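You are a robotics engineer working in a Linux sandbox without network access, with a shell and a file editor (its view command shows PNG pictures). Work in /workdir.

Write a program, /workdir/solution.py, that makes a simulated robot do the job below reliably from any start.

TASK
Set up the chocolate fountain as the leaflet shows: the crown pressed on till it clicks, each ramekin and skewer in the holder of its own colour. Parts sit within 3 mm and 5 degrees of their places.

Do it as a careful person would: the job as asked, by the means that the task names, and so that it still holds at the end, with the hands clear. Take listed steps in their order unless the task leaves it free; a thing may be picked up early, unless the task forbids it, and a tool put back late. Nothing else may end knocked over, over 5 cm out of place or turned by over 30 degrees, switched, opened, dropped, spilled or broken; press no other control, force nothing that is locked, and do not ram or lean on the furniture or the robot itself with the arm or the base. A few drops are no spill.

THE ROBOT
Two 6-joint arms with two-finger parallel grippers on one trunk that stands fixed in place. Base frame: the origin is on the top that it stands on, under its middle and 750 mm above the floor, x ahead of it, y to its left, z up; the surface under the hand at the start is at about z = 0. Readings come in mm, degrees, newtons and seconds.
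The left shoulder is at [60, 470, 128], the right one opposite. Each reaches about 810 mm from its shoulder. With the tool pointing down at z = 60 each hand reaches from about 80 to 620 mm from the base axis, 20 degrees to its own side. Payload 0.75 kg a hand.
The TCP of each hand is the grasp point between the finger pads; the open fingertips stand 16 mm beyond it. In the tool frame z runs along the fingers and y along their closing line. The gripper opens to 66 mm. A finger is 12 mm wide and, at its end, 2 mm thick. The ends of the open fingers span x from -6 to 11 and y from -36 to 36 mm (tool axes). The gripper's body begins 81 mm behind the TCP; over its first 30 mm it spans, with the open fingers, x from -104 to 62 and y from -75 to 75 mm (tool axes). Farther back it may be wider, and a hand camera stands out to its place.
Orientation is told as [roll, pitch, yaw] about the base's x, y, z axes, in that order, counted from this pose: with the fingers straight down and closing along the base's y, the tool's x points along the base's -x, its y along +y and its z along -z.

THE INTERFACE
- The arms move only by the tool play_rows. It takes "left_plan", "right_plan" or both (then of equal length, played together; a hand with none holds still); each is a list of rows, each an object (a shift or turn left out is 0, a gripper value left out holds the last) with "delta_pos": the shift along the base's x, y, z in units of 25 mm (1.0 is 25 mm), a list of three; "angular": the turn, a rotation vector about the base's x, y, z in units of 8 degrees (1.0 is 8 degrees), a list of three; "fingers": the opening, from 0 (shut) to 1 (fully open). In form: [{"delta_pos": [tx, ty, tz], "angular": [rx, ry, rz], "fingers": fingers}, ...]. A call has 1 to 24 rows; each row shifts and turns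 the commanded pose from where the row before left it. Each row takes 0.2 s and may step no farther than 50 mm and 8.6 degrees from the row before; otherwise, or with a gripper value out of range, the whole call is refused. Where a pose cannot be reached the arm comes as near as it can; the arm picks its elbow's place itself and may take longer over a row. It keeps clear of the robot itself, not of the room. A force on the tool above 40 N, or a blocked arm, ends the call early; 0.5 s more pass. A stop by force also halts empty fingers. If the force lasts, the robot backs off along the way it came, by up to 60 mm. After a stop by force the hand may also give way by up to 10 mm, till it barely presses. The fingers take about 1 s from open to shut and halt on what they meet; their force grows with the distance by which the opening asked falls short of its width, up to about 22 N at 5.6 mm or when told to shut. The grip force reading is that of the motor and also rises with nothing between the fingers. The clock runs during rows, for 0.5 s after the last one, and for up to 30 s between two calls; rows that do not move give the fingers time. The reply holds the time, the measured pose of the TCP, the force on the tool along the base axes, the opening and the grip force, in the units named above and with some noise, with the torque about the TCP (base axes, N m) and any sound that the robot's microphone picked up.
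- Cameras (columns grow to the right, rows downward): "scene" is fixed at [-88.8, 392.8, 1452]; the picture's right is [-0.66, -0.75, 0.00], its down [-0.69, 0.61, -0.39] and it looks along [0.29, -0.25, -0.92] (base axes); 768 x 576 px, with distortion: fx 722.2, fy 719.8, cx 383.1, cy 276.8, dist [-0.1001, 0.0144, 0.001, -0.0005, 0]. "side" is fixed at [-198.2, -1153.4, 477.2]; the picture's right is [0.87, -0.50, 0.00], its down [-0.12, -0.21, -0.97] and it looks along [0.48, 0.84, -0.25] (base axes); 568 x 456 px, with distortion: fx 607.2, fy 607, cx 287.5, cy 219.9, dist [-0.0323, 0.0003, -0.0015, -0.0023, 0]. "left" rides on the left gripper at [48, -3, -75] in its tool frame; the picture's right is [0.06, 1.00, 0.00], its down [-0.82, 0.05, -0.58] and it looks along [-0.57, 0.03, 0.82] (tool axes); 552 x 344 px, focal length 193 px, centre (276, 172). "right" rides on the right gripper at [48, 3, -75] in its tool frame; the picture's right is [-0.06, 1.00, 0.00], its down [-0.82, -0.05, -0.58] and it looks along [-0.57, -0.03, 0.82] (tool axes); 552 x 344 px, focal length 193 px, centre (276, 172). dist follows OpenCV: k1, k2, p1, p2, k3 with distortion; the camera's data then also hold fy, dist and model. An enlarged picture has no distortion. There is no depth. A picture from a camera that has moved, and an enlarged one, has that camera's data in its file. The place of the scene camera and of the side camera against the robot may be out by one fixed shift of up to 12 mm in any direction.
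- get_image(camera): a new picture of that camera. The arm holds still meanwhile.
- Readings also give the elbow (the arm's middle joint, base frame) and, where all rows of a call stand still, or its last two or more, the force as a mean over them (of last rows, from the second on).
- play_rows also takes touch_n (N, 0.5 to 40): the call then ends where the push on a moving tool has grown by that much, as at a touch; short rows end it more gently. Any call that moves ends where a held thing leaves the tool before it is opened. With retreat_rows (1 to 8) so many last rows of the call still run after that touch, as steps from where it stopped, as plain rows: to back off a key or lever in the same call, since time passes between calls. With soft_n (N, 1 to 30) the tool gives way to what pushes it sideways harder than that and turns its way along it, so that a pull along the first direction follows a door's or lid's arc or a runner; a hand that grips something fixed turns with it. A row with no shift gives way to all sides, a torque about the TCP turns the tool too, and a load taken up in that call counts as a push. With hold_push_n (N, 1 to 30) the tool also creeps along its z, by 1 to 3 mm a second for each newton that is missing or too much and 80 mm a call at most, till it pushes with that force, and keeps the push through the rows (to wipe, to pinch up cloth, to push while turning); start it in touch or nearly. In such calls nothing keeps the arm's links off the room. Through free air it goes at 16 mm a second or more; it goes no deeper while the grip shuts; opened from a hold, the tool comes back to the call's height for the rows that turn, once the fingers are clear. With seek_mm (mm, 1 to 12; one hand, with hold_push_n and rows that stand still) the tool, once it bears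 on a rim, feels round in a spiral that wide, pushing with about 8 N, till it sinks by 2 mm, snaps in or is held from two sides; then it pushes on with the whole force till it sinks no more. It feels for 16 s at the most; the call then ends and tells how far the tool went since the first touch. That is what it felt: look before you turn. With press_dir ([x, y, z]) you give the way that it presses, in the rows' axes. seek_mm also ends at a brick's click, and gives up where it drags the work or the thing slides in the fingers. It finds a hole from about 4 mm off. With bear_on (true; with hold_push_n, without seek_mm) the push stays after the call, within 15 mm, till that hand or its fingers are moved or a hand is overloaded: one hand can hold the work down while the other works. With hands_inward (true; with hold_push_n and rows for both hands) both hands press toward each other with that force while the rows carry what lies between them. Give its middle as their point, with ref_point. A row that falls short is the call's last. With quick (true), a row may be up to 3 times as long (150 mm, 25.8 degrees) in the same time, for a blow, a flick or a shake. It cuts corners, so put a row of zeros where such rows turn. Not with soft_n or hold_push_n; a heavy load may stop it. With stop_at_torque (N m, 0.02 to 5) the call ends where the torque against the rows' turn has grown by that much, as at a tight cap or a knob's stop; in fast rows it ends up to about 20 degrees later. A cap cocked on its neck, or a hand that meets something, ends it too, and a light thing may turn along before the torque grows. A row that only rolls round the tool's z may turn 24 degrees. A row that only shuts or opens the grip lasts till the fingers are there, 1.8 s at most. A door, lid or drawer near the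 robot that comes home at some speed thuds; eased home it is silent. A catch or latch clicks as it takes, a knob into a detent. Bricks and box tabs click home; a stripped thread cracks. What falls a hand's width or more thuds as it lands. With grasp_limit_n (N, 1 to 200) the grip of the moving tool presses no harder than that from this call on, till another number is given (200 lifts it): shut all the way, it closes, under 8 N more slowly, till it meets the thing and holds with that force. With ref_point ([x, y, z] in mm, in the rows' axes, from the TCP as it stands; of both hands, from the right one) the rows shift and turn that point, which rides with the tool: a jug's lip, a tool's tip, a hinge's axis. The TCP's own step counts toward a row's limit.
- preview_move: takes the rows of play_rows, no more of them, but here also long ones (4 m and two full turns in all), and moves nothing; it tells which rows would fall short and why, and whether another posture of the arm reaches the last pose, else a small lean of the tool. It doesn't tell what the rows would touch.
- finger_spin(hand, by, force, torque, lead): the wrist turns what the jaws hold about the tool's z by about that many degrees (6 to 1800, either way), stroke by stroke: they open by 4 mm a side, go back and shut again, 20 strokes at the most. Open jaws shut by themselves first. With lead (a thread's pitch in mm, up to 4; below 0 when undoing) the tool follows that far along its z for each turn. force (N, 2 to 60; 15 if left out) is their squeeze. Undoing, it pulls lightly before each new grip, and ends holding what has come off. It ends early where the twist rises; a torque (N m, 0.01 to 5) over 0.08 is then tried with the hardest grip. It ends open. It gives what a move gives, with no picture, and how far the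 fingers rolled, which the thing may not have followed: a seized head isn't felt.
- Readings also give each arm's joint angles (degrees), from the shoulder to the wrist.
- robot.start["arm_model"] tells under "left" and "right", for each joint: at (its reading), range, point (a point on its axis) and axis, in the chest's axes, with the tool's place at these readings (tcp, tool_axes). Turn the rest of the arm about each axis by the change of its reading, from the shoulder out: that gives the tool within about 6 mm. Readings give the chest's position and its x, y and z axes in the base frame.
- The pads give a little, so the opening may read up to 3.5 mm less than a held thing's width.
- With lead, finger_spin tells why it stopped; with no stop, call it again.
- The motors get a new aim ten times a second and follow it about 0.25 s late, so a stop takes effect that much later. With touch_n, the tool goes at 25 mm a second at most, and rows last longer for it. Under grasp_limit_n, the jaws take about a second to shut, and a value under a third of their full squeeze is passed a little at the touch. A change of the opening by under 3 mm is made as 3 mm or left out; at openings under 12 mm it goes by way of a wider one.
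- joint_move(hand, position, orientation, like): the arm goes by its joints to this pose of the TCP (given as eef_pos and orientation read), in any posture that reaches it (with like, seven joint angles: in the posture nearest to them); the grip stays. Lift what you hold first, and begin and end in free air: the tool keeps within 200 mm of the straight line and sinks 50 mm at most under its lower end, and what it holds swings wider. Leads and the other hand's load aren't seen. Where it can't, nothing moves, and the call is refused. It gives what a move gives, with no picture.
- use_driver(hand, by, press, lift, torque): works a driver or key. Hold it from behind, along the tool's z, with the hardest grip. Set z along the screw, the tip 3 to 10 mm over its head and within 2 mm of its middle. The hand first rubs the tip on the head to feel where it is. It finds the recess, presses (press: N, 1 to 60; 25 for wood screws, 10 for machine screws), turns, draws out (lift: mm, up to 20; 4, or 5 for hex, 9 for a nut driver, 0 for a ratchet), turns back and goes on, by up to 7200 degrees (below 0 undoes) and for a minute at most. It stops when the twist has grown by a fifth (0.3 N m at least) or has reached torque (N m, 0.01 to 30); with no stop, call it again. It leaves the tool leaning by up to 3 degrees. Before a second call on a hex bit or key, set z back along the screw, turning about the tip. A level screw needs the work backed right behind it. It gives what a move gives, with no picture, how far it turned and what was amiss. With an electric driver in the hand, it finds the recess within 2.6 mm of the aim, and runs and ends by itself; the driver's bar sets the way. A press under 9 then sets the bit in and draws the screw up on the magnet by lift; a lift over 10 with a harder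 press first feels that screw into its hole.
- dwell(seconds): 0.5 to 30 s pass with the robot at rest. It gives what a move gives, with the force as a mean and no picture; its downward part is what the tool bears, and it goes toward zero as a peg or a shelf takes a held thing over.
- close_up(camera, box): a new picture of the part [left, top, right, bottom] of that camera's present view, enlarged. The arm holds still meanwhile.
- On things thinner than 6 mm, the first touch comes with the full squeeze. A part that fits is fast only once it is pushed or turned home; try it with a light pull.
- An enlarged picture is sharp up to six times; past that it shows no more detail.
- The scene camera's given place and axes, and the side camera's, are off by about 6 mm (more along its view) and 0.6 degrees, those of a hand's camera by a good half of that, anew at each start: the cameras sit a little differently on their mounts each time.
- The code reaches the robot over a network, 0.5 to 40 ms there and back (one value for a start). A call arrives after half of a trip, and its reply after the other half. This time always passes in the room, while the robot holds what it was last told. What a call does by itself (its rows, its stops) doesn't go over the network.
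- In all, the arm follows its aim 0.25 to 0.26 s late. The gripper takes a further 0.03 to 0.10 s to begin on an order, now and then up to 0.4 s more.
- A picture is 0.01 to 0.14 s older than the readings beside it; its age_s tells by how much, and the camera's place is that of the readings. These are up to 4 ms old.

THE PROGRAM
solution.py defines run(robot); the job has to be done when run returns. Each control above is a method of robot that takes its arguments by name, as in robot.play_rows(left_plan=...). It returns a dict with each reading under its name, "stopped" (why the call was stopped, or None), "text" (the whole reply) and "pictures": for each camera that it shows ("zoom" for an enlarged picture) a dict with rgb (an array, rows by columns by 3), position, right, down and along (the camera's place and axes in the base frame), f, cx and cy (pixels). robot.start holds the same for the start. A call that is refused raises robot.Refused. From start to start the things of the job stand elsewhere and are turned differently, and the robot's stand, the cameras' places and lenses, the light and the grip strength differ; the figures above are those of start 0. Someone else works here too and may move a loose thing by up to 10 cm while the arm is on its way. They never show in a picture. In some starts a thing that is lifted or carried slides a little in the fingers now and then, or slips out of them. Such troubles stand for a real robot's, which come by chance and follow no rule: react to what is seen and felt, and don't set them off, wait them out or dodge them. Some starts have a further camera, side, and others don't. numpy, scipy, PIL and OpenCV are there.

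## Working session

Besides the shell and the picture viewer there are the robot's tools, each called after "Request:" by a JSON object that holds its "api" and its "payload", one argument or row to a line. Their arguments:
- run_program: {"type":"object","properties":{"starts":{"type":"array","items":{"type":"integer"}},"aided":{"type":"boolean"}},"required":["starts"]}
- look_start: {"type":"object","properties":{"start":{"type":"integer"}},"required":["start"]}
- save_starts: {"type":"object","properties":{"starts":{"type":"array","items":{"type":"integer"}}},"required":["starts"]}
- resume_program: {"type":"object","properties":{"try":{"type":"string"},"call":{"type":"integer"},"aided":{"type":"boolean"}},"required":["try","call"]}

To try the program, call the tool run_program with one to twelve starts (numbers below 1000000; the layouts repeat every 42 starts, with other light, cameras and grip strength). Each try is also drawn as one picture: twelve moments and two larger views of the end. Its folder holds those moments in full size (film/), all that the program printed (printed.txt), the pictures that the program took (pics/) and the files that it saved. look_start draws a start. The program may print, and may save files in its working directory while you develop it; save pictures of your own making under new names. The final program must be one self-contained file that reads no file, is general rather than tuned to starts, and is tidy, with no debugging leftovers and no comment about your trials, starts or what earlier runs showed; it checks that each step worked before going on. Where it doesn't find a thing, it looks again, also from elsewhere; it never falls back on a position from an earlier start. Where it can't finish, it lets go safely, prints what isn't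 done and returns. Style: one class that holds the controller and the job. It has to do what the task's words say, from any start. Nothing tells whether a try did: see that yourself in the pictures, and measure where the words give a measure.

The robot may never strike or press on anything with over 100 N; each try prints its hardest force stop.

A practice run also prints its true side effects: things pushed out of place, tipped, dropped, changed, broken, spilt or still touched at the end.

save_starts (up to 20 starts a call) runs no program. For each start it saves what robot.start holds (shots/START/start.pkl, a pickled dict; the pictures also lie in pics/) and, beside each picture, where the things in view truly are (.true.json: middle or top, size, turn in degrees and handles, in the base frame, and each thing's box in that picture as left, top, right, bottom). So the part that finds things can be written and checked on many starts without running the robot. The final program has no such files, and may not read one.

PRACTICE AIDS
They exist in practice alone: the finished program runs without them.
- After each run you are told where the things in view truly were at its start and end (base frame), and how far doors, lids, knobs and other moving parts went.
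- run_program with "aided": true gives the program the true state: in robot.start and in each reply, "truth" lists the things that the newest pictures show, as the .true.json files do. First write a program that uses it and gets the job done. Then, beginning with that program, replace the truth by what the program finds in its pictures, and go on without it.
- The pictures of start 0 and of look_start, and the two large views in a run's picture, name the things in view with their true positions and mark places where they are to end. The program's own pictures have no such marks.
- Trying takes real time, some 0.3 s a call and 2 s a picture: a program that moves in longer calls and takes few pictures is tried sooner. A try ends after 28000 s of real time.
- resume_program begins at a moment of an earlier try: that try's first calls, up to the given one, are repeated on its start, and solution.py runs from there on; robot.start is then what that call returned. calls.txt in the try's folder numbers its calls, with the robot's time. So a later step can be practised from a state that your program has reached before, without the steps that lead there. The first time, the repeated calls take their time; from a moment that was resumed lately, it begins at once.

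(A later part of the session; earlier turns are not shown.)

```bash
cd /workdir; sed -n 800,1160p dev/src/d_job.py
```

```text
            if best.cost < 4:
                break
        return best

    # ------------------------------------------------------------ taking

    def close_in(self, arm, part, plan):
        """Looks at the part from close by and grips it."""
        tool = self.stance = plan.tool
        planned = middle(part.kind, part.frame)
        arm.opening = self.wide_enough(plan.grip)
        self.approach(arm, tool, self.way_out(tool, part.frame, part.kind))
        if not self.look_at(arm.side, part, 3, 3):
            part.refuted.append(planned)
            self.lose(part)
            raise RuntimeError("the " + part.kind + " is not where it was")
        if not self.held():
            near = [other for other in self.parts if other is not part and not other.placed
                    and other.frame is not None and norm(middle(other.kind, other.frame) - planned) < 230]
            self.review(near)
            if any(other.frame is None for other in near):
                raise RuntimeError("something has been moved")
        cost, tool = self.best_stance(arm, part, plan.grip, plan.hold, part.frame, plan.lift, near=tool)
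        if cost == np.inf:
            raise RuntimeError("no room for the fingers at the " + part.kind)
        out = self.way_out(tool, part.frame, part.kind)
        if norm(shifted(tool, out)[:3, 3] - self.tool(arm)[:3, 3]) > 10:
            self.approach(arm, tool, out)
            self.look_at(arm.side, part, 2, 2)
            tool = self.best_stance(arm, part, plan.grip, plan.hold, part.frame, plan.lift, near=tool)[1]
        self.glide(arm, shifted(tool, 0.6 * out))
        self.glide(arm, shifted(tool, 0.1 * out), step=8)
        self.settle(arm, tool, PADS, 1.2, 0.8, 1.3)
        if norm(apply(self.tool(arm), PADS) - apply(tool, PADS)) > 5:
            raise RuntimeError("the fingers don't get round the " + part.kind)
        width = self.set_fingers(arm, 0)
        if not plan.grip.width - 6 < width < plan.grip.width + 4:
            raise RuntimeError("the grip on the " + part.kind + " failed")
        arm.part, arm.grip, arm.hold, arm.opening = part, plan.grip, inverse(self.tool(arm)) @ part.frame, width
        arm.sighted = False

    def fetch(self, part):
        """Picks the part up in the way that gets it to its place, directly or by a detour; gives the arm."""
        details = KINDS[part.kind]
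        plan = self.plan(part, self.seat(part), details.rise)
        if plan.cost > 4 and part.kind == "skewer":
            detour = self.plan(part, self.meeting(), 0, grip=BY_THE_NECK)
            plan = detour if detour.cost < plan.cost else plan
        if plan.cost > 10:
            detour = self.plan_relay(part, plan.cost - 3)
            plan = detour if detour.cost < plan.cost else plan
        if plan.cost == np.inf:
            self.lose(part)
            raise RuntimeError("no grip suits the " + part.kind)
        self.park(self.other(plan.arm))
        self.close_in(plan.arm, part, plan)
        part.spot = getattr(plan, "spot", None)
        self.glide(plan.arm, shifted(self.tool(plan.arm), plan.lift * UP), step=8)
        return plan.arm

    def meeting(self):
        """Where a skewer is passed from hand to hand: between the mast and the fountain."""
        return pose(position=(max(self.base.frame[0, 3] - 150, 160), 0, 150))

    def hand_over(self, giver):
        """Passes a skewer from the hand that reaches it to the hand that reaches its holder."""
        part, taker = giver.part, self.other(giver)
        self.look_in_hand(giver)
        cost, tool = self.best_stance(giver, part, giver.grip, giver.hold, self.meeting(), 0)
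        if cost == np.inf:
            raise RuntimeError("the skewer can't be held out")
        self.approach(giver, tool, 0)
        self.look_in_hand(giver)
        plan = self.plan(part, self.seat(part), KINDS[part.kind].rise, arms=[taker])
        if plan.cost == np.inf:
            raise RuntimeError("the other hand can't take the skewer")
        self.close_in(taker, part, plan)
        giver.part, giver.opening = None, 30
        self.set_fingers(giver, giver.opening)
        away = self.tool(giver)
        self.glide(giver, shifted(away, -60 * away[:3, 2]), step=15)
        self.park(giver)
        return taker

    # ------------------------------------------------------------ placing

    def align(self, arm, part, view, point):
        """Corrects the arm's model so that near a point it agrees with what the part goes on."""
        if part.kind in ON_THE_TOWER:
            group = [other for other in self.parts if other.placed and other.kind in ("tower",) + ON_THE_TOWER]
        else:
            group = [self.base] + [other for other in self.parts if other.placed and other.kind in ORDER[:2]]
        fit = locate(view, bodies(group), point, doubt_of(self.base.frame, 1.8, 0.4, 0.5), self.others(group))
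        if fit.score < FOUND or len(fit.edges.points) < 20:
            return False
        arm.shoulder, view.frame = arm.shoulder - fit.motion[:3], shifted(view.frame, -fit.motion[:3])
        part.frame = shifted(part.frame, -fit.motion[:3])
        return True

    def seat_view(self, arm, part):
        """A view of the part and the surroundings of its seat."""
        around = circle(30, -25, 8) if part.kind in ON_THE_TOWER else circle(90, 0, 8)
        return self.take_view(arm.side, np.r_[outline(part), apply(self.seat(part), around)], 15)

    def look_at_seat(self, arm, height):
        """Measures the part in the hand and what it goes on in one view.  False if the latter doesn't show."""
        part = arm.part
        part.frame = self.tool(arm) @ arm.hold
        view = self.seat_view(arm, part)
        self.look_in_hand(arm, view)
        return self.align(arm, part, view, apply(self.seat(part), height * UP))

    def over_seat(self, arm, height):
        """The tool's pose that holds its part so high over the seat, turned as it is now."""
        seat = self.seat(arm.part)
        frame = with_axis(self.tool(arm) @ arm.hold, seat[:3, 2])
        return pose(frame[:3, :3], seat[:3, 3] + height * UP) @ inverse(arm.hold)

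    def height(self, arm):
        """How high the held part is over its seat."""
        return apply(self.tool(arm), arm.hold[:3, 3])[2] - self.seat(arm.part)[2, 3]

    def press(self, arm, height, aside=0, stir=0.0):
        """Lowers the part toward a height, stirring it round at the end; tells the height it got to."""
        goal = shifted(self.over_seat(arm, height), aside)
        path = self.line(arm, goal, 4)
        if stir:
            turns = [polar(stir * min(1, k / 3, (18 - k) / 3), 45 * k) for k in range(1, 19)]
            path += list(solve(arm.shoulder, shifted(goal, np.array(turns)), path[-1]))
        self.follow(arm, path, learn=0)
        if self.reading[arm.side + "_opening"] < arm.opening - 6:
            raise RuntimeError("the " + arm.part.kind + " slipped out")
        return self.height(arm)

    def descend(self, arm, height):
        """Lowers the part in stages, so that it can't be forced if it jams."""
        while self.height(arm) > height + 6:
            aim = max(height, self.height(arm) - 24)
            if self.press(arm, aim) > aim + 6 and self.press(arm, aim, stir=2) > aim + 6:
                raise RuntimeError("the " + arm.part.kind + " jams")

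    def pass_gate(self, arm, height, level, aside):
        """Lines the part up over a narrow place and lowers it in; backs off and tries again if it sticks."""
        for attempt in range(6):
            self.descend(arm, height + 6)
            if self.height(arm) < height + 1.5:
                self.glide(arm, self.over_seat(arm, height + 6), step=6)
            if aside < 2:
                self.look_at_seat(arm, height + level)
            nudge = polar(2 * aside * (attempt > 1), 90 * attempt)
            self.settle(arm, shifted(self.over_seat(arm, height + 4), nudge), apply(arm.hold, level * UP),
                        aside, 2.5, 5)
            if (aside >= 2 or self.press(arm, height - 8, nudge) < height - 3.5
                    or self.press(arm, height - 9, nudge, stir=2.5) < height - 3.5):
                return
        raise RuntimeError("the " + arm.part.kind + " doesn't go in")

    def press_home(self, arm):
        """Presses the part down till it bears on its seat, and the crown till it clicks."""
        part = arm.part
        if part.kind == "crown" and part.spot is None:
            for push in (4, 10, 16, 22, 28, 34):
                self.press(arm, -push)
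                if self.clicked:
                    return
        elif self.press(arm, -3) > min(KINDS[part.kind].gates[-1][0] / 3, 3.5) and part.spot is None:
            self.press(arm, -6, stir=2)

    def place(self, arm):
        """Brings the held part over its seat, lowers it home and lets it go."""
        part = arm.part
        details, home = KINDS[part.kind], part.spot is None
        rise, gates = (details.rise, details.gates) if home else (details.lift, ())
        self.look_in_hand(arm)
        cost, tool = self.best_stance(arm, part, arm.grip, arm.hold, self.seat(part), rise)
        if cost == np.inf:
            raise RuntimeError("the " + part.kind + " can't be placed as it is held")
        self.stance, arm.sighted = tool, False
        self.approach(arm, tool, rise * UP)
        if part.kind == "skewer" and gates:
            self.sight_tip(arm)
        if not home:
            self.look_in_hand(arm)
        elif not self.look_at_seat(arm, gates[0][0]):
            self.review_base()
        if norm(self.over_seat(arm, rise)[:2, 3] - self.tool(arm)[:2, 3]) > 20:
            raise RuntimeError("the " + part.kind + " is not over its place")
        self.glide(arm, self.over_seat(arm, gates[0][0] + 14 if gates else rise - 8))
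        for gate in gates:
            self.pass_gate(arm, *gate)
        self.descend(arm, 4)
        self.press_home(arm)
        self.release(arm)
        view = self.seat_view(arm, part)
        if home:
            self.align(arm, part, view, part.frame[:3, 3])
        if part.kind == "skewer" and home:
            part.frame = self.seat(part)
            found = self.fit_part(view, part, part.frame, 1.5, 1.5).score > FOUND + 0.1
        else:
            found = self.look_at(arm.side, part, 1.5, 2, view)
        part.spot = None
        if not found:
            self.lose(part)

    def release(self, arm):
        """Eases the push, opens the fingers and draws the hand away."""
        self.follow(arm, [self.joints(arm)], learn=0)
        part, tool = arm.part, self.tool(arm)
        part.frame = tool @ arm.hold
        arm.part, arm.opening = None, self.wide_enough(arm.grip)
        self.set_fingers(arm, arm.opening)
        self.glide(arm, shifted(tool, self.way_out(tool, part.frame, part.kind)), step=8)

    def check_seated(self, part):
        """Counts the part as placed if it was last seen in its seat."""
        if part.frame is not None:
            seat = self.seat(part)
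            off = inverse(seat) @ part.frame
            slack = 1.8 if part.kind in ("auger", "skewer") else 1
            seated = max(norm(off[:2, 3]) / 3.5, abs(off[2, 3]) / 3, angle_between(off[:3, 2], UP) / DEG / 4.5) < slack
            part.placed = seated and (part.kind != "crown" or self.clicked or part.tries > 3)
            if part.placed:
                part.frame = pose(with_axis(part.frame, UP)[:3, :3], seat[:3, 3])
        return part.placed

    # ------------------------------------------------------------ recovering

    def back_off(self, arm):
        """Takes the hand clear of the work, with its part if that is still between the fingers."""
        part = arm.part
        if part and self.set_fingers(arm, 0) < arm.opening - 6:
            part.frame, part.spot, arm.part = self.tool(arm) @ arm.hold, None, None
            self.lose(part)
        if arm.part:
            part.frame = self.tool(arm) @ arm.hold
            self.glide(arm, shifted(self.tool(arm), self.lift_for(part, arm.grip) * UP), step=8, learn=0)
        elif not arm.parked:
            self.set_fingers(arm, arm.opening)
            tool = self.tool(arm)
            if self.clearance(arm, self.joints(arm), arm.opening) < 15:
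                self.glide(arm, shifted(tool, 15 * UP - 35 * tool[:3, 2]), step=8, learn=0)

    def set_aside(self, arm):
        """Puts the held part down in a free spot or, failing that, on whatever lies below."""
        part = arm.part
        for spot in self.spare_poses(part):
            if self.best_stance(arm, part, arm.grip, arm.hold, spot, KINDS[part.kind].lift)[0] < np.inf:
                part.spot = spot
                self.attempt(self.place, arm)
                break
        if arm.part:
            for _ in range(30):
                goal = shifted(self.tool(arm), -15 * UP)
                if not self.follow(arm, self.line(arm, goal, 5), learn=0) or self.tool(arm)[2, 3] > goal[2, 3] + 7:
                    break
            self.release(arm)
            self.lose(part)
        part.spot = None

    def recover(self, part):
        """Gets back to a known state after a step went wrong."""
        if self.stance is not None:
            self.failed_stances.append(self.stance)
        for arm in sorted(self.arms.values(), key=lambda arm: arm.part is not None):
            self.attempt(self.back_off, arm)
        for arm in self.arms.values():
            if arm.part is None:
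                self.park(arm)
            elif part.tries % 2 == 0:
                self.set_aside(arm)
                self.park(arm)
        if not self.held():
            self.review_all()

    def review_all(self):
        self.review_base()
        loose = [part for part in self.parts if part.frame is not None and not part.placed]
        for side in (-1, 1):
            self.review([part for part in loose if part.frame is not None
                         and side * (part.frame[1, 3] - self.base.frame[1, 3]) > 0])
        self.review([part for part in self.parts if part.placed])

    def attempt(self, step, *arguments):
        """Runs a step and tells whether it got through."""
        try:
            step(*arguments)
        except self.troubles as trouble:
            self.last_trouble = str(trouble)
            return False
        return True

    # ------------------------------------------------------------ the whole job

    def get_ready(self):
        for arm in self.arms.values():
            self.park(arm)
        self.fixtures, self.parts, self.sightings, self.base, self.rack = [], [], [], None, None
        self.base = Record(kind="base", frame=self.find_base())
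        self.fixtures.append(self.base)
        self.calibrate()
        self.register_scene()
        self.survey()

    def install(self, part):
        """Brings a part to its place, or a stage nearer to it."""
        arm, self.stance = next((arm for arm in self.arms.values() if arm.part is part), None), None
        if arm is None:
            for lost in self.parts:
                if lost is not part and lost.frame is None and lost.last_seen is not None:
                    self.attempt(self.find_again, lost)
            if part.frame is None:
                self.find_again(part)
            if self.check_seated(part):
                return
            arm = self.fetch(part)
        self.place(self.hand_over(arm) if arm.grip is BY_THE_NECK else arm)
        self.check_seated(part)

    def finish(self):
        for arm in self.arms.values():
            if arm.part:
                self.attempt(self.set_aside, arm)
            self.park(arm)
        self.review_all()

    def run(self):
        if not any(self.attempt(self.get_ready) for _ in range(3)):
            print("Not done: nothing was set up, because", self.last_trouble)
            return
        for _ in range(3):
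            while todo := [part for part in self.parts if not part.placed]:
                part = min((part for part in todo if part.kind == todo[0].kind),
                           key=lambda part: (not among(part, self.held()), part.tries // 2))
                part.tries += 1
                if part.tries > 10:
                    break
                if not self.attempt(self.install, part):
                    self.attempt(self.recover, part)
            self.attempt(self.finish)
            if todo or all(part.placed for part in self.parts):
                break
        left = [part.kind for part in self.parts if not part.placed]
        if left:
            print("Not in place:", ", ".join(left), "-", self.last_trouble)
        elif not self.clicked:
            print("All parts are in place, but the crown was not heard to click.")
        else:
            print("The fountain is set up.")


def run(robot):
    FountainJob(robot).run()
```

```bash
cd /workdir; cat dev/harness.py dev/wrapper.py dev/rec.py dev/s.sh dev/m.py dev/ed.py dev/mk.sh; ls runs
```

```text
"""Development wrapper: records calls, logs steps and draws every fit."""
import sys,os,time,pickle,traceback,copy
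import numpy as np, cv2
cv2.setNumThreads(1)
import job as J, dbg
LOG=None; N=[0]; T0=time.time(); REC=[]
def log(*a): print('%4d'%N[0],*a,file=LOG,flush=True)
class Tap:
    def __init__(s,robot): s.robot=robot; s.start=robot.start; s.Refused=robot.Refused
    def __getattr__(s,name):
        def call(**kw):
            r=getattr(s.robot,name)(**kw); N[0]+=1
            keep={k:v for k,v in r.items() if k!='pictures'}
            if r.get('pictures'): keep['pictures']={k:{**p,'rgb':cv2.imencode('.jpg',p['rgb'],[1,97,cv2.IMWRITE_JPEG_SAMPLING_FACTOR,cv2.IMWRITE_JPEG_SAMPLING_FACTOR_444])[1]} for k,p in r['pictures'].items()}
            pickle.dump((name,kw,keep),s.f); s.f.flush()
            if r.get('stopped'): log('STOP',r['stopped'])
            for k in r:
                if 'out of reach' in k: log('STOP short',r[k])
            for line in r.get('text','').splitlines():
                if 'sound' in line.lower() or 'heard' in line.lower() or 'note' in line.lower(): log('HEARD',line[:200])
            return r
        return call
def tilt(F): return np.degrees(np.arccos(np.clip(F[2,2],-1,1)))
def fmt(F): return 'None' if F is None else '%s t%.1f'%(F[:3,3].round(1),tilt(F))
FITS=[]
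def shot(view,bodies,others,label):
    im=dbg.overlay(view,bodies,others,size=400); cv2.putText(im,'%d %s'%(N[0],label),(4,16),0,.5,(0,255,255),1,cv2.LINE_AA)
    cv2.imwrite('fits/%04d_%d.jpg'%(N[0],len([f for f in FITS if f==N[0]])),im[...,::-1]); FITS.append(N[0])
def wrap(name,after=None,before=None):
    old=getattr(J.FountainJob,name)
    def new(s,*a,**k):
        b=before(s,*a,**k) if before else None
        r=old(s,*a,**k)
        if after: after(s,r,b,*a,**k)
        return r
    setattr(J.FountainJob,name,new)
LAST={}
oldloc=J.locate
def locate(view,bodies,centre,doubt,others=(),**k):
    f=oldloc(view,bodies,centre,doubt,others,**k); LAST.update(view=view,bodies=bodies,fit=f,others=others)
    who=sys._getframe(1).f_code.co_name
    if who not in('fit_part','find_rack','find_base','<listcomp>'):
        log('   locate',who,bodies[0][0][0].name,'score %.2f n %d'%(f.score,len(f.edges.points)),f.motion[:3].round(1),np.degrees(f.motion[3:6]).round(2),'sd',np.sqrt(np.diag(f.doubt))[:3] if f.score else '')
        shot(view,[(s,f.move@F) for s,F in bodies],others,'%s %.2f'%(who,f.score))
    return f
J.locate=locate
def a_fit(s,r,b,view,part,frame,shift,tl):
    who=sys._getframe(2).f_code.co_name; name=part.kind
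    if who in('<listcomp>','search','<genexpr>'): return
    if who=='review' and r.score>.55: return
    if who=='look_closer': who=sys._getframe(3).f_code.co_name
    log('   fit',who,view.camera,name,'%.2f n%d'%(r.score,len(r.edges.points)),fmt(r.frame),'moved',(J.middle(name,r.frame)-J.middle(name,frame)).round(1),'%.1fdeg'%np.degrees(J.angle_between(r.frame[:3,2],frame[:3,2])))
    shot(view,[(J.SHAPES[name],r.frame)],s.others([part]),'%s %.2f'%(name,r.score))
wrap('fit_part',a_fit)
def state(s): return {k:v for k,v in s.__dict__.items() if k not in('robot','troubles')}
def dump(s,tag): pickle.dump(state(s),open('state_%s.pkl'%tag,'wb'))
def a_cal(s,r,b):
    for a in s.arms.values(): log('CAL',a.side,np.degrees(a.offsets),a.home-J.SHOULDERS[a.side],a.mount[:3,3]-a.told_mount[:3,3],'%.4f'%a.lens)
    log('CAL base',fmt(s.base.frame),'%.0fs'%(time.time()-T0))
wrap('calibrate',a_cal)
def a_survey(s,r,b):
    log('SURVEY rack',fmt(s.rack),'%.0fs'%(time.time()-T0))
    for p in s.parts: log('  ',p.kind,None if p.frame is None else (J.middle(p.kind,p.frame).round(0),round(float(tilt(p.frame)))),p.colour if p.kind in('ramekin','skewer') else '',p.holder)
wrap('survey',a_survey)
def b_inst(s,part): log('INSTALL',part.kind,fmt(part.frame),'%.0fs'%(time.time()-T0)); dump(s,'%04d'%N[0])
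wrap('install',None,b_inst)
oldcs=J.FountainJob.check_seated
def cs(s,part):
    off=J.inverse(s.seat(part))@part.frame if part.frame is not None else None; r=oldcs(s,part)
    if off is None or J.norm(off[:3,3])<40: log('DONE' if r else 'NOT SEATED',part.kind,fmt(off))
    return r
J.FountainJob.check_seated=cs
def pl(r): return (r.arm.side,r.lean,round(float(r.cost),1)) if r.cost<np.inf else None
def a_plan(s,r,b,part,*a,**k):
    if sys._getframe(2).f_code.co_name!='plan_relay': log('  plan',pl(r),'%.1fs'%(time.time()-b))
wrap('plan',a_plan,lambda s,*a,**k: time.time())
wrap('plan_relay',lambda s,r,b,*a: log('  RELAY',pl(r),fmt(getattr(r,'spot',None)),'%.1fs'%(time.time()-b)),lambda s,*a,**k: time.time())
def a_settle(s,r,b,arm,goal,point,*a): log('  settle',N[0]-b,(J.apply(s.tool(arm),point)-J.apply(goal,point)).round(1))
wrap('settle',a_settle,lambda s,*a:N[0])
wrap('set_fingers',lambda s,r,b,arm,o: log('  grip',o,'->',r) if o==0 else 0)
def a_press(s,r,b,arm,height,aside=0,stir=0): log('  stir' if stir else '  push','to %.0f h %.1f'%(height,r),'off',(J.apply(s.tool(arm),arm.hold[:3,3])-s.seat(arm.part)[:3,3])[:2].round(1),'F',s.reading[arm.side+'_ft_force'])
wrap('press',a_press)
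def attempt(s,step,*a):
    try: step(*a)
    except s.troubles as t:
        s.last_trouble=str(t); log('TROUBLE',repr(t),'<',' '.join(f.name for f in traceback.extract_tb(t.__traceback__) if f.name not in('new','attempt')))
        if not isinstance(t,RuntimeError): log(traceback.format_exc())
        dump(s,'%04dt'%N[0]); return False
    return True
J.FountainJob.attempt=attempt
wrap('lose',None,lambda s,p: log('LOST',p.kind,fmt(p.frame))) if 0 else None
oldlose=J.FountainJob.lose
J.FountainJob.lose=staticmethod(lambda p: (log('LOST',p.kind,fmt(p.frame)),oldlose(p))[1])
wrap('find_again',lambda s,r,b,p: log('FOUND',p.kind,fmt(p.frame),p.holder))
wrap('travel',lambda s,r,b,arm,goal: log('  travel',arm.side,np.degrees(goal).round(),'err',(s.tool(arm)[:3,3]-J.chain(arm.shoulder,goal)[0][:3,3]).round(1)))
wrap('swing',lambda s,r,b,arm,goal: log('  swing',arm.side,np.degrees(goal).round(),np.degrees(s.joints(arm)).round()))
oldend=J.shaft_end
def shaft_end(view,frame):
    e=oldend(view,frame); log('  tip',e); F=J.inverse(view.frame)@frame
    z=np.arange(90,-42,-.33); side=np.cross(F[:3,2],F[:3,3]); side/=J.norm(side)
    im=cv2.remap(view.rgb,J.pixels(view,J.apply(F,z[:,None]*J.UP)[:,None]+np.arange(-9,9.1,.3)[:,None]*side).astype(np.float32),None,cv2.INTER_LINEAR)[...,::-1].copy()
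    if e is not None: k=int((92.3-e)/.33); im[k,:18]=im[k,-18:]=(0,255,0)
    cv2.putText(im,'%d'%N[0],(2,12),0,.4,(255,255,255)); cv2.putText(im,'%.0f'%e if e is not None else '-',(2,30),0,.4,(255,255,255)); cv2.imwrite('fits/tip%04d.png'%N[0],im)
    return e
J.shaft_end=shaft_end
wrap('is_genuine',lambda s,r,b,p,f: 0 if r or f.score<.5 else log('  not genuine',p.kind,'%.2f'%f.score,fmt(f.frame)))
def run(robot,body=None):
    global LOG
    LOG=open('log.txt','w'); os.makedirs('fits',exist_ok=True); tap=Tap(robot); tap.__dict__['f']=open('calls.pkl','wb'); pickle.dump(robot.start,tap.f)
    try:
        (body or J.run)(tap)
    except Exception: log(traceback.format_exc()); print(traceback.format_exc()[-400:])
    import resource; log('END %.0fs cpu %.0fs mem %dMB'%(time.time()-T0,time.process_time(),resource.getrusage(resource.RUSAGE_SELF).ru_maxrss/1024))
import os; os.environ['OPENBLAS_NUM_THREADS']='1'
import sys; sys.path.insert(0,'/workdir/dev')
from harness import run
import pickle, numpy as np, cv2, glob
import job as J
def folder(run,start): return '/workdir/runs/%03d_start%d'%(run,start)
def calls(run,start):
    f=open(folder(run,start)+'/calls.pkl','rb'); s=pickle.load(f); C=[]
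    while True:
        try: C.append(pickle.load(f))
        except Exception: break
    return s,C
def picture(C,n):
    p=dict(next(iter(C[n-1][2]['pictures'].values()))); p['rgb']=cv2.imdecode(p['rgb'],1); return p
class Fake:
    class Refused(Exception): pass
def state(run,start,tag):
    s=J.FountainJob.__new__(J.FountainJob); s.__dict__.update(pickle.load(open(folder(run,start)+'/state_%s.pkl'%tag,'rb'))); s.robot=Fake(); s.troubles=(RuntimeError,)
    return s
#!/bin/bash
# summary of runs: s.sh RUN [START...]
r=$1; shift
if [ $# = 0 ]; then ds=$(ls -d /workdir/runs/$(printf %03d $r)_*); else ds=$(for s in "$@"; do echo /workdir/runs/$(printf %03d $r)_start$s; done); fi
for d in $ds; do echo "== $(basename $d): $(tail -1 $d/printed.txt | cut -c1-150)"; grep -a 'TROUBLE\|STOP\|NOT SEATED\|LOST\|FOUND\|RELAY\|END\|Traceback\|stir' $d/log.txt | cut -c1-${W:-170} | awk '{k=$2$3$4$5$6$7; if(k!=p||$2=="stir")print; p=k}' | head -${H:-25}; done
"""python m.py RUN START cols name name ... : montage of fit overlays"""
import sys,glob,cv2; from mont import montage
d='/workdir/runs/%03d_start%s'%(int(sys.argv[1]),sys.argv[2]); ims=[]
for n in sys.argv[4:]:
    a,_,b=n.partition('_'); ims+=[cv2.imread(f)[...,::-1] for f in sorted(glob.glob('%s/fits/%04d_%s.jpg'%(d,int(a),b or '*')))]
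cols=int(sys.argv[3]); montage(ims,cols,'/workdir/dev/m.png',scale=min(1,1500/400/cols))
def sub(name,*pairs):
    p='/workdir/dev/src/'+name+'.py'; s=open(p).read()
    for a,b in zip(pairs[::2],pairs[1::2]):
        assert s.count(a)==1,(s.count(a),a)
        s=s.replace(a,b)
    open(p,'w').write(s)
def method(name,first,upto,text):
    p='/workdir/dev/src/'+name+'.py'; s=open(p).read()
    a=s.index(first); b=s.index(upto,a+1); open(p,'w').write(s[:a]+text+s[b:])
#!/bin/sh
cd /workdir/dev; cat src/a_geometry.py src/b_vision.py src/c_kinds.py src/d_job.py > job.py; python -c "import job"
004_start5
005_start5
006_start4
007_start11
007_start20
007_start8
008_start12
008_start8
009_start4
010_start4
011_start4
012_start4
012_start5
013_start5
014_start4
015_start0
015_start3
015_start4
015_start40
015_start5
015_start8
016_start4
017_start13
017_start27
017_start3
017_start4
017_start5
017_start9
```

View /workdir/start0/pics/000_scene.png

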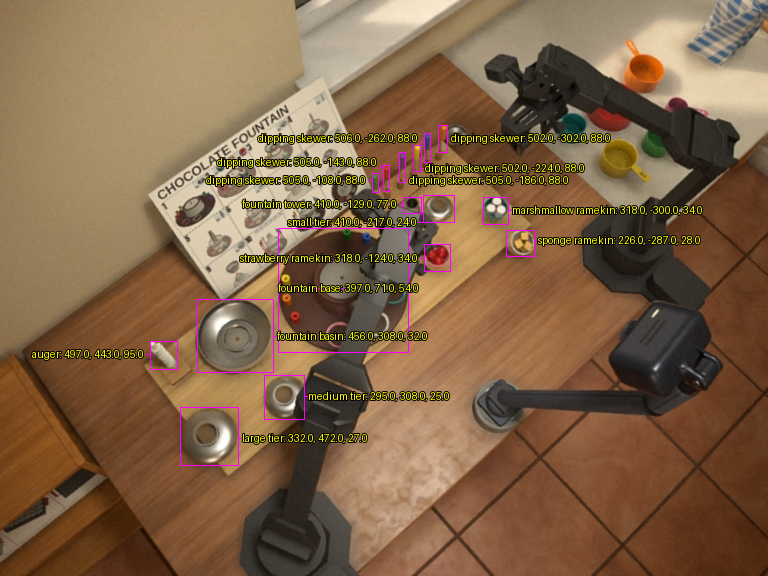

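```bash
cd /workdir/dev; grep -a -n "INSTALL skewer" ../runs/017_start9/log.txt | head -3; awk '/INSTALL skewer/{f=1} f' ../runs/017_start9/log.txt | cut -c1-170 | head -150
```

```text
306: 327 INSTALL skewer [ 406.2 -106.5   26.3] t1.2 547s
332: 357 INSTALL skewer [ 407.2 -145.6   25. ] t2.6 576s
353: 383 INSTALL skewer [306.  191.1  96. ] t0.5 604s
 327 INSTALL skewer [ 406.2 -106.5   26.3] t1.2 547s
 327   plan ('right', 25, 0.5) 0.2s
 328   travel right [ 39.  12.  84.  18.  64. -46.] err [0.1 0.1 1.4]
 329    fit look_at right skewer 0.80 n72 [ 405.5 -102.7   23.6] t3.5 moved [ 0.6  1.2 -2.8] 2.6deg
 330    fit review scene skewer 0.00 n0 [ 406.6 -184.7   25. ] t0.9 moved [0. 0. 0.] 0.0deg
 330    fit review scene skewer 0.00 n0 [ 407.4 -224.5   23.6] t2.8 moved [0. 0. 0.] 0.0deg
 336   settle 4 [0.9 0.2 0.8]
 337   grip 0 -> 10.8
 339    fit look_at right skewer 0.84 n65 [ 406.2 -103.9   64.9] t3.4 moved [ 0.6 -0.5  0.2] 0.4deg
 340   travel right [56. 25. 56. -3. 74.  6.] err [-1.   1.3 -1.1]
 342    fit look_at right skewer 0.81 n86 [382.7  -9.9 113.4] t0.3 moved [ 0.1  0.1 -0.2] 0.2deg
 342   tip -0.7000000000000002
 344    fit look_at right skewer 0.79 n85 [383.5 -10.8 102.1] t0.2 moved [ 0.   0.  -0.1] 0.2deg
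 344   tip -0.20000000000000018
 345    fit look_at right skewer 0.80 n81 [383.4 -11.  102.1] t0.2 moved [-0.  -0.1 -0. ] 0.1deg
 345    locate align plate score 0.69 n 152 [ 0.3 -0.   0.8] [-0.21  0.24 -0.07] sd [0.25 0.44 0.79]
 347   push to 36 h 40.0 off [2.1 0.5] F [9.1, 11.7, 4.4]
 348    fit look_at right skewer 0.77 n81 [385.7 -10.8  64.2] t0.5 moved [ 0.1  0.1 -0. ] 0.1deg
 348    locate align plate score 0.66 n 215 [-0.2 -0.3  0.2] [-0.23  0.21 -0.15] sd [0.16 0.25 0.42]
 350   settle 2 [ 0.3 -0.3  4.2]
 351   push to 22 h 24.0 off [-0.3  0.1] F [0.4, 2.9, 5.0]
 352   push to 4 h 4.1 off [-0.1  0.1] F [0.5, 2.2, 4.5]
 353   push to -3 h -1.8 off [0.8 1.2] F [4.3, 5.0, 7.3]
 357    locate align plate score 0.66 n 275 [-0.1  0.1 -0.2] [-0.19  0.17 -0.19] sd [0.15 0.21 0.29]
 357    fit place right skewer 0.85 n81 [385.1  -9.7  21.8] t2.3 moved [-0.1  0.  -2.2] 2.3deg
 357 DONE skewer [0. 0. 0.] t0.0
 357 INSTALL skewer [ 407.2 -145.6   25. ] t2.6 576s
 357   plan ('left', 45, 2.4) 0.4s
 359   travel right [-50. -15.  85.   0. 100.   0.] err [ 2.  -1.   1.9]
 361   travel left [-60.  37.  55.  -0.  41.  -0.] err [-1.4  1.7 -2.6]
 362    fit look_at left skewer 0.78 n75 [ 406.4 -146.    21.4] t1.8 moved [ 1.2 -1.4 -3.6] 2.0deg
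 367   settle 2 [-0.2  0.1 -0.2]
 368   grip 0 -> 9.6
 370    fit look_at left skewer 0.69 n61 [ 406.4 -145.4   62.5] t2.7 moved [ 0.5 -0.7  0.4] 1.0deg
 371   travel left [-38. -21. 121. -31.  45.  48.] err [ 2.9 -2.4  6.7]
 373    fit look_at left skewer 0.64 n66 [304.6 192.7 115.4] t1.4 moved [-0.7  2.  -0. ] 1.7deg
 373   tip None
 375    fit look_at left skewer 0.65 n63 [305.8 191.4 103.2] t0.2 moved [ 0.   0.1 -0. ] 0.0deg
 375   tip None
 377    fit look_at left skewer 0.60 n62 [304.5 192.5  90.4] t0.1 moved [-0.1  0.2  0.1] 0.1deg
 377   tip None
 379    fit look_at left skewer 0.61 n63 [304.1 190.3 105.2] t0.4 moved [ 0.1 -0.2 -0. ] 0.2deg
 379   tip None
 381    fit look_at left skewer 0.64 n64 [306.6 192.1  95.4] t0.6 moved [ 0.  -0.2 -0.1] 0.4deg
 381   tip None
 381 TROUBLE RuntimeError("the skewer's tip doesn't show") < install place sight_tip
 382   grip 0 -> 9.6
 383 INSTALL skewer [306.  191.1  96. ] t0.5 604s
 384    fit look_at left skewer 0.64 n57 [306.1 192.3 134.7] t0.3 moved [-0.1  0.1  0.1] 0.4deg
 385   travel left [-69. -15. 115.  46.  61. -75.] err [-0.6 -1.2  0.9]
 387    fit look_at left skewer 0.76 n62 [303.2 189.3 113.6] t0.4 moved [-0.3  0.  -0.1] 0.3deg
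 387   tip None
 389    fit look_at left skewer 0.80 n63 [301.4 190.8 102.5] t1.3 moved [-1.3  0.2  0.7] 1.2deg
 389   tip None
 391    fit look_at left skewer 0.81 n57 [304.4 190.   90.5] t0.2 moved [-0.1  0.   0. ] 0.2deg
 391   tip None
 393    fit look_at left skewer 0.81 n60 [302.7 192.5 105.7] t0.8 moved [-0.6  0.1  1. ] 0.8deg
 393   tip None
 395    fit look_at left skewer 0.77 n58 [305.7 190.1  95.6] t0.5 moved [ 0.9 -0.1 -0. ] 0.6deg
 395   tip None
 395 TROUBLE RuntimeError("the skewer's tip doesn't show") < install place sight_tip
 396   grip 0 -> 9.3
 398    fit look_at left skewer 0.78 n53 [304.1 190.9 136.3] t0.2 moved [-0.4  0.1 -0.2] 0.4deg
 399   travel left [-60.  36.  56.   2.  40.   0.] err [ 1.5  1.6 -1.1]
 400    fit look_at left skewer 0.67 n54 [ 411.3 -105.4   66.1] t2.0 moved [ 1.2 -1.  -0. ] 1.2deg
 402   push to 11 h 12.0 off [0.7 0.3] F [2.5, -3.2, 4.9]
 403   push to 4 h 3.4 off [0.1 0.8] F [2.4, -3.6, 5.3]
 404   push to -3 h -2.6 off [ 0.7 -0.2] F [-1.7, 4.2, 4.0]
 408    fit look_at left skewer 0.75 n45 [ 406.8 -107.5   20.6] t2.2 moved [-1.7  0.2 -3.2] 2.0deg
 410   travel left [ 50. -15.  85.   0. 100.   0.] err [0.4 0.5 1.8]
 411    locate review_base plate score 0.86 n 594 [0. 0. 0.] [ 0.    0.   -0.02] sd [0.07 0.07 0.1 ]
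 413    fit review scene tower 0.00 n0 [296.6  71.2  82. ] t0.0 moved [0. 0. 0.] 0.0deg
 413 INSTALL skewer [ 406.6 -184.7   25. ] t0.9 652s
 413   plan ('right', 15, 0.2) 0.2s
 414   travel right [ 37.   6.  90.   4.  68. -13.] err [0.1 0.3 1.2]
 415    fit look_at right skewer 0.85 n94 [ 407.5 -181.8   23.4] t3.1 moved [ 1.4  0.5 -1.7] 2.2deg
 416    fit review scene skewer 0.00 n0 [ 407.4 -224.5   23.6] t2.8 moved [0. 0. 0.] 0.0deg
 416    fit review scene skewer 0.00 n0 [ 407.2 -262.9   23.4] t1.7 moved [0. 0. 0.] 0.0deg
 416    fit review scene skewer 0.00 n0 [ 407.7 -302.7   22.4] t2.6 moved [0. 0. 0.] 0.0deg
 423   settle 5 [-0.1  0.3  1. ]
 424   grip 0 -> 10.5
 426    fit look_at right skewer 0.78 n85 [ 406.4 -183.1   64.8] t2.7 moved [-0.3  0.  -0.2] 0.6deg
 427   travel right [60. 15. 68.  0. 80. -1.] err [ 0.6 -1.3 -1.5]
 429    fit look_at right skewer 0.72 n90 [307.4 -47.2 113.7] t1.2 moved [0.2 0.4 0.5] 1.2deg
 429   tip -8.2
 431    fit look_at right skewer 0.72 n94 [307.3 -45.1 104.8] t1.4 moved [0.2 0.3 0.6] 1.0deg
 431   tip -15.2
 432    fit look_at right skewer 0.64 n78 [304.5 -48.9 104.8] t1.0 moved [-0.   0.1 -0.1] 0.1deg
 432    locate align plate score 0.69 n 543 [ 0.1 -0.3  0.8] [-0.34  0.27 -0.18] sd [0.13 0.12 0.26]
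 434   push to 36 h 38.9 off [-0.1  0.6] F [7.0, 10.6, 4.0]
 435    fit look_at right skewer 0.58 n78 [305.5 -47.2  62.8] t0.3 moved [0.  0.2 0. ] 0.1deg
 435    locate align plate score 0.63 n 600 [ 0.2  0.  -0.3] [-0.39  0.38 -0.14] sd [0.11 0.11 0.2 ]
 436   settle 1 [-0.5  0.9  1.2]
 437   push to 22 h 22.8 off [-0.6 -0.1] F [1.6, 2.1, 5.3]
 438   push to 4 h 4.4 off [ 0.1 -0.2] F [1.0, 2.7, 4.9]
 439   push to -3 h -0.7 off [0.5 1.1] F [1.8, 3.9, 9.1]
 443    locate align plate score 0.66 n 541 [-0.4  0.   0.7] [-0.33  0.26 -0.03] sd [0.08 0.09 0.19]
 443    fit place right skewer 0.79 n82 [307.  -46.8  24.8] t1.5 moved [1.  3.4 0.8] 1.5deg
 443 DONE skewer [-0.  0.  0.] t0.0
 443 INSTALL skewer [ 407.4 -224.5   23.6] t2.8 688s
 443   plan ('left', -80, 15.8) 0.8s
 443   plan ('right', 90, 0.8) 0.2s
 445   swing right [ 76. -10. 136.  24.  -8. -20.] [ 76. -10. 136.  22.  -8. -19.]
 446   travel right [ 57.   9. 155.  38. -80. -11.] err [-0.6  2.8 -0.7]
 447    fit look_at right skewer 0.80 n88 [ 404.6 -223.1   23.8] t1.7 moved [-1.5  0.4  0.3] 1.5deg
 451   settle 1 [-0.1  0.3  1.1]
 452   grip 0 -> 10.5
 454    fit look_at right skewer 0.76 n67 [ 405.3 -222.2   62.9] t2.3 moved [ 0.2  0.7 -1. ] 0.7deg
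 455   travel right [ 76.  -4. 132.  -6. -38.   5.] err [-1.4  0.9 -1.7]
 456    fit look_at right skewer 0.86 n67 [159.    2.5 147.7] t1.3 moved [-0.1  0.3 -0.1] 1.3deg
 456   plan ('left', 20, 1.6) 0.3s
 457   travel left [-74.  14.  56.  -8.  93.  24.] err [0.  0.1 2.8]
 458    fit look_at left skewer 0.85 n107 [159.7   2.3 151.1] t0.4 moved [1.3 1.2 3.5] 1.3deg
 466   settle 6 [ 0.   0.7 -1.7]
 467   grip 0 -> 10.5
 471   swing right [ 29. -15. 122.  -4.  13.   3.] [ 29. -15. 122.  -4.  13.   3.]
 472   travel right [-50. -15.  85.   0. 100.   0.] err [-2.  -1.6  2.6]
 473    fit look_at left skewer 0.80 n78 [160.7   1.9 152.3] t0.3 moved [-0.4 -1.5  0.2] 0.4deg
 474   travel left [-45.   4.  85.   2.  70.  -6.] err [-2.   0.7 -0.5]
 476    fit look_at left skewer 0.75 n84 [382.3 157.4 113.4] t0.5 moved [ 0.1  0.1 -0.4] 0.3deg
 476   tip -1.7000000000000002
 478    fit look_at left skewer 0.74 n84 [383.5 155.4 102.3] t0.1 moved [ 0.2 -0.2 -0.2] 0.1deg
 478   tip -1.7000000000000002
 479    fit look_at left skewer 0.76 n74 [383.4 155.6 102.2] t0.2 moved [ 0.2 -0.1 -0. ] 0.2deg
 479    locate align plate score 0.80 n 186 [ 0.7  0.7 -1.4] [-0.14  0.13 -0.  ] sd [0.2  0.25 0.58]
 481   push to 36 h 34.2 off [-0.1  0.7] F [-3.7, 3.1, -0.4]
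 482    fit look_at left skewer 0.72 n74 [382.5 156.4  57.9] t0.2 moved [ 0.  0. -0.] 0.0deg
 482    locate align plate score 0.80 n 214 [-0.3 -0.1  0.1] [-0.16  0.15  0.06] sd [0.17 0.22 0.42]
 482   settle 0 [0.2 0.8 0.1]
 483   push to 22 h 23.0 off [ 0.7 -0.2] F [0.7, -1.4, 4.3]
 484   push to 4 h 4.9 off [ 0.5 -0.7] F [1.7, -1.0, 4.9]
 485   push to -3 h 0.2 off [ 2.6 -2.6] F [4.5, -4.5, 10.7]
 489    locate align plate score 0.77 n 248 [-0.  -0.1  0.1] [-0.15  0.16  0.04] sd [0.17 0.19 0.37]
 489    fit place left skewer 0.83 n82 [384.2 154.2  23.7] t2.4 moved [ 0.1 -3.  -0.3] 2.4deg
 489 DONE skewer [0. 0. 0.] t0.0
 489 INSTALL skewer [ 407.2 -262.9   23.4] t1.7 747s
 489   plan ('right', 15, 0.2) 0.1s
 490   travel left [ 50. -15.  85.   0. 100.   0.] err [-0.7  1.7  1.7]
 491   travel right [32. -0. 98. -1. 69.  2.] err [ 1.7 -0.5  2.2]
 492    fit look_at right skewer 0.82 n89 [ 408.9 -260.9   22.2] t2.7 moved [ 3.4  1.7 -1.3] 1.6deg
 493    fit review scene skewer 0.00 n0 [ 407.7 -302.7   22.4] t2.6 moved [0. 0. 0.] 0.0deg
 496   settle 1 [ 0.8 -0.6  0.9]
 497   grip 0 -> 10.8
 499    fit look_at right skewer 0.72 n87 [ 407.5 -262.4   62.3] t3.2 moved [ 1.  -1.  -0.3] 0.6deg
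 500   travel right [56. 23. 56.  0. 85. -4.] err [-1.8 -0.6 -1.1]
 502    fit look_at right skewer 0.51 n94 [351.5 -39.7 114. ] t1.3 moved [ 0.5 -0.3  0.1] 1.3deg
 502    fit look_at right skewer 0.51 n94 [353.1 -37.3 115.3] t2.7 moved [0.8 0.1 1.4] 2.7deg
 502   tip -3.7
 504    fit look_at right skewer 0.64 n94 [347.4 -36.2 102.4] t0.8 moved [-0.7  0.1  0.3] 1.1deg
 504   tip -0.20000000000000018
```

```bash
cd /workdir/dev; awk '/INSTALL skewer/{f=1} f' ../runs/017_start9/log.txt | cut -c1-170 | sed -n 150,260p; python m.py 17 9 4 329 339 342 373 387 447 454 458
```

```text
 504   tip -0.20000000000000018
 506    fit look_at right skewer 0.61 n95 [349.5 -35.9  90.6] t0.9 moved [0.  0.  0.4] 0.6deg
 506   tip -5.7
 507    fit look_at right skewer 0.57 n76 [348.5 -37.4  90.6] t0.5 moved [ 0.   0.1 -0. ] 0.1deg
 507    fit look_at right skewer 0.56 n75 [348.8 -37.   90.5] t0.5 moved [ 0.2  0.3 -0.1] 0.3deg
 507    locate align plate score 0.67 n 310 [ 0.2 -0.5  1.2] [-0.51  0.38  0.05] sd [0.15 0.16 0.37]
 509   push to 36 h 35.5 off [ 0.4 -0.4] F [12.1, 15.0, 4.5]
 510    fit look_at right skewer 0.65 n76 [348.1 -37.5  59.2] t0.2 moved [ 0. -0. -0.] 0.0deg
 510    locate align plate score 0.66 n 327 [-0.   0.1  0. ] [-0.25  0.35  0.06] sd [0.11 0.14 0.29]
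 510   settle 0 [ 0.5 -0.5  1.5]
 511   push to 22 h 21.7 off [0.5 0.2] F [8.3, 10.9, 2.9]
 512   push to 4 h 5.5 off [1.1 1. ] F [1.7, 2.3, 6.0]
 513   push to -3 h -2.2 off [1.  0.9] F [1.4, 3.0, 6.7]
 517    locate align plate score 0.66 n 354 [-0.2  0.1  0.1] [-0.15  0.2  -0.08] sd [0.08 0.12 0.25]
 517    fit place right skewer 0.81 n73 [349.8 -35.3  23.5] t4.0 moved [-2.6  1.1 -0.7] 4.0deg
 517 DONE skewer [-0.  0.  0.] t0.0
 517 INSTALL skewer [ 407.7 -302.7   22.4] t2.6 780s
 517   plan None 0.9s
 517   plan ('right', 85, 0.8) 0.2s
 519   swing right [ 25. -10. 131. -27. -11.  11.] [ 25. -10. 131. -26. -11.  10.]
 520   travel right [  2.  -3. 163. -40. -71.  11.] err [ 4.1 -0.8  1.3]
 521    fit look_at right skewer 0.86 n87 [ 406.5 -302.7   24. ] t2.9 moved [-1.5  0.3  1.6] 0.4deg
 529   settle 5 [ 0.4 -0.1 -0.7]
 530   grip 0 -> 10.5
 532    fit look_at right skewer 0.85 n63 [ 404.5 -304.1   64.3] t2.9 moved [-0.7  0.7  0.1] 0.3deg
 533   travel right [ 76.  -6. 131.  -8. -31.   7.] err [ 0.2 -1.1  0.9]
 534    fit look_at right skewer 0.90 n65 [160.5   0.1 150. ] t0.9 moved [-0.1  0.2 -0.5] 0.7deg
 534   plan ('left', 20, 1.5) 0.4s
 536   travel left [-74.  14.  55.  -8.  93.  24.] err [-0.  -0.1 -1.3]
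 537    fit look_at left skewer 0.90 n105 [161.9   1.5 152.2] t1.1 moved [1.6 1.1 2.2] 0.3deg
 541   settle 2 [-0.4  0.   0.9]
 542   grip 0 -> 10.5
 546   swing right [ 35. -16. 123.  -6.  12.   5.] [ 35. -16. 124.  -5.  12.   4.]
 547   travel right [-50. -15.  85.   0. 100.   0.] err [-0.1  0.5 -2.9]
 548    fit look_at left skewer 0.87 n81 [163.1   2.1 152.8] t1.1 moved [-0.6 -1.2  0.2] 0.3deg
 549   travel left [-46.  -4.  95.   2.  69.  -7.] err [ 0.5 -0.5  0.5]
 551    fit look_at left skewer 0.79 n85 [348.6 181.7 113.6] t0.3 moved [ 0.2 -0.1 -0.3] 0.4deg
 551   tip None
 553    fit look_at left skewer 0.78 n85 [346.5 181.3 100.6] t0.5 moved [ 0.1 -0.  -0.2] 0.1deg
 553   tip -2.2
 555    fit look_at left skewer 0.78 n83 [346.4 180.8  90.2] t0.3 moved [ 0.2 -0.2 -0.3] 0.1deg
 555   tip -1.2000000000000002
 556    fit look_at left skewer 0.78 n81 [346.3 180.8  90.2] t0.2 moved [ 0.1 -0.1 -0. ] 0.1deg
 556    locate align plate score 0.77 n 261 [ 0.5  0.7 -0.9] [-0.16  0.16  0.04] sd [0.2  0.22 0.52]
 558   push to 36 h 38.2 off [-0.3 -0. ] F [1.4, -2.1, 4.7]
 559    fit look_at left skewer 0.83 n81 [346.6 180.9  61.8] t0.2 moved [-0.1  0.1 -0. ] 0.1deg
 559    locate align plate score 0.77 n 227 [ 0.2 -0.3 -0.2] [-0.15  0.13  0.02] sd [0.19 0.21 0.44]
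 559   settle 0 [-0.6  0.4  4.4]
 560   push to 22 h 23.2 off [-0.6  0. ] F [2.0, -2.2, 5.5]
 561   push to 4 h 4.2 off [-0.1 -0.4] F [0.9, -1.1, 5.8]
 562   push to -3 h -0.2 off [ 1.2 -1.7] F [3.4, -2.9, 9.9]
 566    locate align plate score 0.74 n 237 [-0.1  0.3  0.1] [-0.1   0.09  0.11] sd [0.17 0.16 0.35]
 566    fit place left skewer 0.78 n83 [347.9 179.7  24.4] t1.7 moved [ 1.6 -2.5  0.4] 1.7deg
 566 DONE skewer [-0.  0.  0.] t0.0
 566 INSTALL skewer [ 406.8 -107.5   20.6] t2.2 835s
 566   plan ('left', 40, 2.1) 0.4s
 567   travel left [-57.  34.  58.  -9.  48.  16.] err [-2.5  0.1 -1.1]
 568    fit look_at left skewer 0.79 n83 [ 407.2 -108.2   20.6] t3.6 moved [-0.7  0.6 -0. ] 1.5deg
 571   settle 1 [ 0.6 -0.1  0.2]
 572   grip 0 -> 8.1
 574    fit look_at left skewer 0.74 n63 [ 404.7 -102.8   55.2] t1.5 moved [-0.2  1.8  0.2] 2.0deg
 575   travel left [-28.   2.  95. -41.  91. 104.] err [-14.2 -13.5  25.3]
 577    fit look_at left skewer 0.34 n70 [298.7 171.8 124.9] t5.5 moved [ 0.8 -3.   0.5] 2.5deg
 577    fit look_at left skewer 0.42 n81 [292.2 156.8 130.3] t12.8 moved [-3.1 -9.5  4.7] 10.0deg
 577   tip None
 579    fit look_at left skewer 0.32 n58 [310.6 184.1 106. ] t4.1 moved [-0.2 -2.6 -0.7] 2.2deg
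 579    fit look_at left skewer 0.39 n54 [297.7 189.5 106.3] t5.9 moved [-5.6 -1.3 -0.6] 7.5deg
 579   tip None
 580 STOP stopped in row 4 (left hand): the held thing left the tool; the commanded pose is now the measured one
 580 TROUBLE RuntimeError('the arm was stopped: stopped in row 4 (left hand): the held thing left the tool; the commanded pose is now the measured one') < install place s
 581   grip 0 -> 0.0
 581 LOST skewer [362.9 252.3 133.1] t42.2
 584 HEARD heard: thud
 585   travel left [ 50. -15.  85.   0. 100.   0.] err [-6.9 14.4 -6.9]
 586    locate review_base plate score 0.75 n 535 [0.3 0.1 0. ] [-0.    0.   -0.09] sd [0.08 0.07 0.1 ]
 587    fit review scene tower 0.00 n0 [296.6  71.2  82. ] t0.0 moved [0. 0. 0.] 0.0deg
 587    fit review scene skewer 0.32 n59 [304.3 -50.8  24. ] t0.6 moved [-1.  -1.8 -0. ] 0.6deg
 588    fit review scene skewer 0.87 n95 [307.2 -49.6  24.1] t4.1 moved [ 1.4  3.4 -0.1] 4.1deg
 588    fit review scene skewer 0.22 n59 [382.1 155.9  24.1] t0.9 moved [0.3 0.1 0.1] 0.9deg
 589    fit review scene skewer 0.19 n103 [382.7 154.6  24.2] t0.8 moved [ 1.  -0.2  0.2] 0.8deg
 589 LOST skewer [382.5 155.   24. ] t0.0
 589 INSTALL skewer None 894s
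 590    fit find_again scene skewer 0.25 n106 [362.8 228.6 123.4] t23.3 moved [ 9.6 -8.2  1.7] 19.3deg
 591    fit find_again scene skewer 0.85 n61 [311.6 198.   23.6] t13.6 moved [-4.9 -1.6 -2.2] 13.6deg
 592    fit find_again scene skewer 0.18 n104 [ 406.4 -104.7   26.5] t1.3 moved [1.8 1.3 0.3] 1.4deg
 593    fit find_again scene skewer 0.13 n101 [ 405.2 -145.    25.6] t1.5 moved [-0.1 -0.4  0.1] 0.8deg
 594    fit find_again scene skewer 0.13 n101 [ 406.2 -184.7   24.4] t1.9 moved [-0.9 -0.2 -0.3] 1.2deg
 595    fit find_again scene skewer 0.15 n103 [ 406.3 -221.6   24.1] t2.0 moved [0.8 0.4 0.2] 0.8deg
 596    fit find_again scene skewer 0.15 n102 [ 405.9 -262.6   23.2] t1.3 moved [-0.1 -0.4  0.1] 0.3deg
 597    fit find_again scene skewer 0.14 n100 [ 404.7 -300.1   22.3] t2.2 moved [-0.8 -0.3 -0.1] 1.0deg
 597   not genuine skewer 0.85 [311.6 198.   23.6] t13.6
 610    fit search scene skewer 0.85 n64 [371.9  -9.   86.7] t14.2 moved [-0.3 -2.6 -2. ] 2.4deg
 610   not genuine skewer 0.85 [371.9  -9.   86.7] t14.2
 611    fit search scene skewer 0.83 n65 [371.9  -3.8  87.3] t13.0 moved [ 0.6  0.  -1.2] 0.5deg
 611   not genuine skewer 0.83 [371.9  -3.8  87.3] t13.0
 612    fit search scene skewer 0.64 n137 [184.3 327.1   8.8] t90.5 moved [ 0.6  0.8 -2.1] 0.5deg
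 613    fit search scene skewer 0.83 n92 [181.3  49.4 135.8] t177.7 moved [-0.4  0.1  0.8] 0.2deg
 613   not genuine skewer 0.83 [181.3  49.4 135.8] t177.7
 614    fit search scene skewer 0.62 n141 [192.4 334.3   5. ] t43.5 moved [ 0.5  0.2 -0.7] 0.3deg
 614 FOUND skewer [182.9 324.4  19.3] t90.5 0
 615    fit find_again scene skewer 0.47 n115 [402.2 160.9  26.4] t5.6 moved [13.9  3.7  2.1] 5.6deg
 616    fit find_again scene skewer 0.38 n102 [377.9 153.4  24.8] t6.5 moved [2.4 0.2 0.4] 6.5deg
 617    fit find_again scene skewer 0.16 n102 [ 404.7 -108.5   26.3] t1.3 moved [ 0.3 -0.2  0.1] 2.6deg
 618    fit find_again scene skewer 0.13 n101 [ 407.1 -142.9   25.6] t3.6 moved [-0.  -0.3  0. ] 2.3deg
 619    fit find_again scene skewer 0.15 n104 [ 405.5 -183.7   24.9] t1.3 moved [0.8 0.2 0.2] 1.1deg
 620    fit find_again scene skewer 0.17 n102 [ 404.8 -222.5   23.9] t1.4 moved [0.2 0.2 0. ] 1.1deg
 621    fit find_again scene skewer 0.13 n100 [ 404.9 -263.7   23. ] t0.8 moved [-0.9 -0.6 -0.1] 1.0deg
 622    fit find_again scene skewer 0.13 n101 [ 404.1 -300.8   22.1] t1.0 moved [-0.3  0.4 -0.2] 1.0deg
 635    fit search scene skewer 0.85 n66 [372.4  -8.9  86.7] t14.6 moved [-0.4 -2.5 -2.3] 2.4deg
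 635   not genuine skewer 0.85 [372.4  -8.9  86.7] t14.6
 636    fit search scene skewer 0.84 n65 [372.7  -8.9  86.7] t14.7 moved [-0.4 -2.5 -2.4] 2.5deg
```

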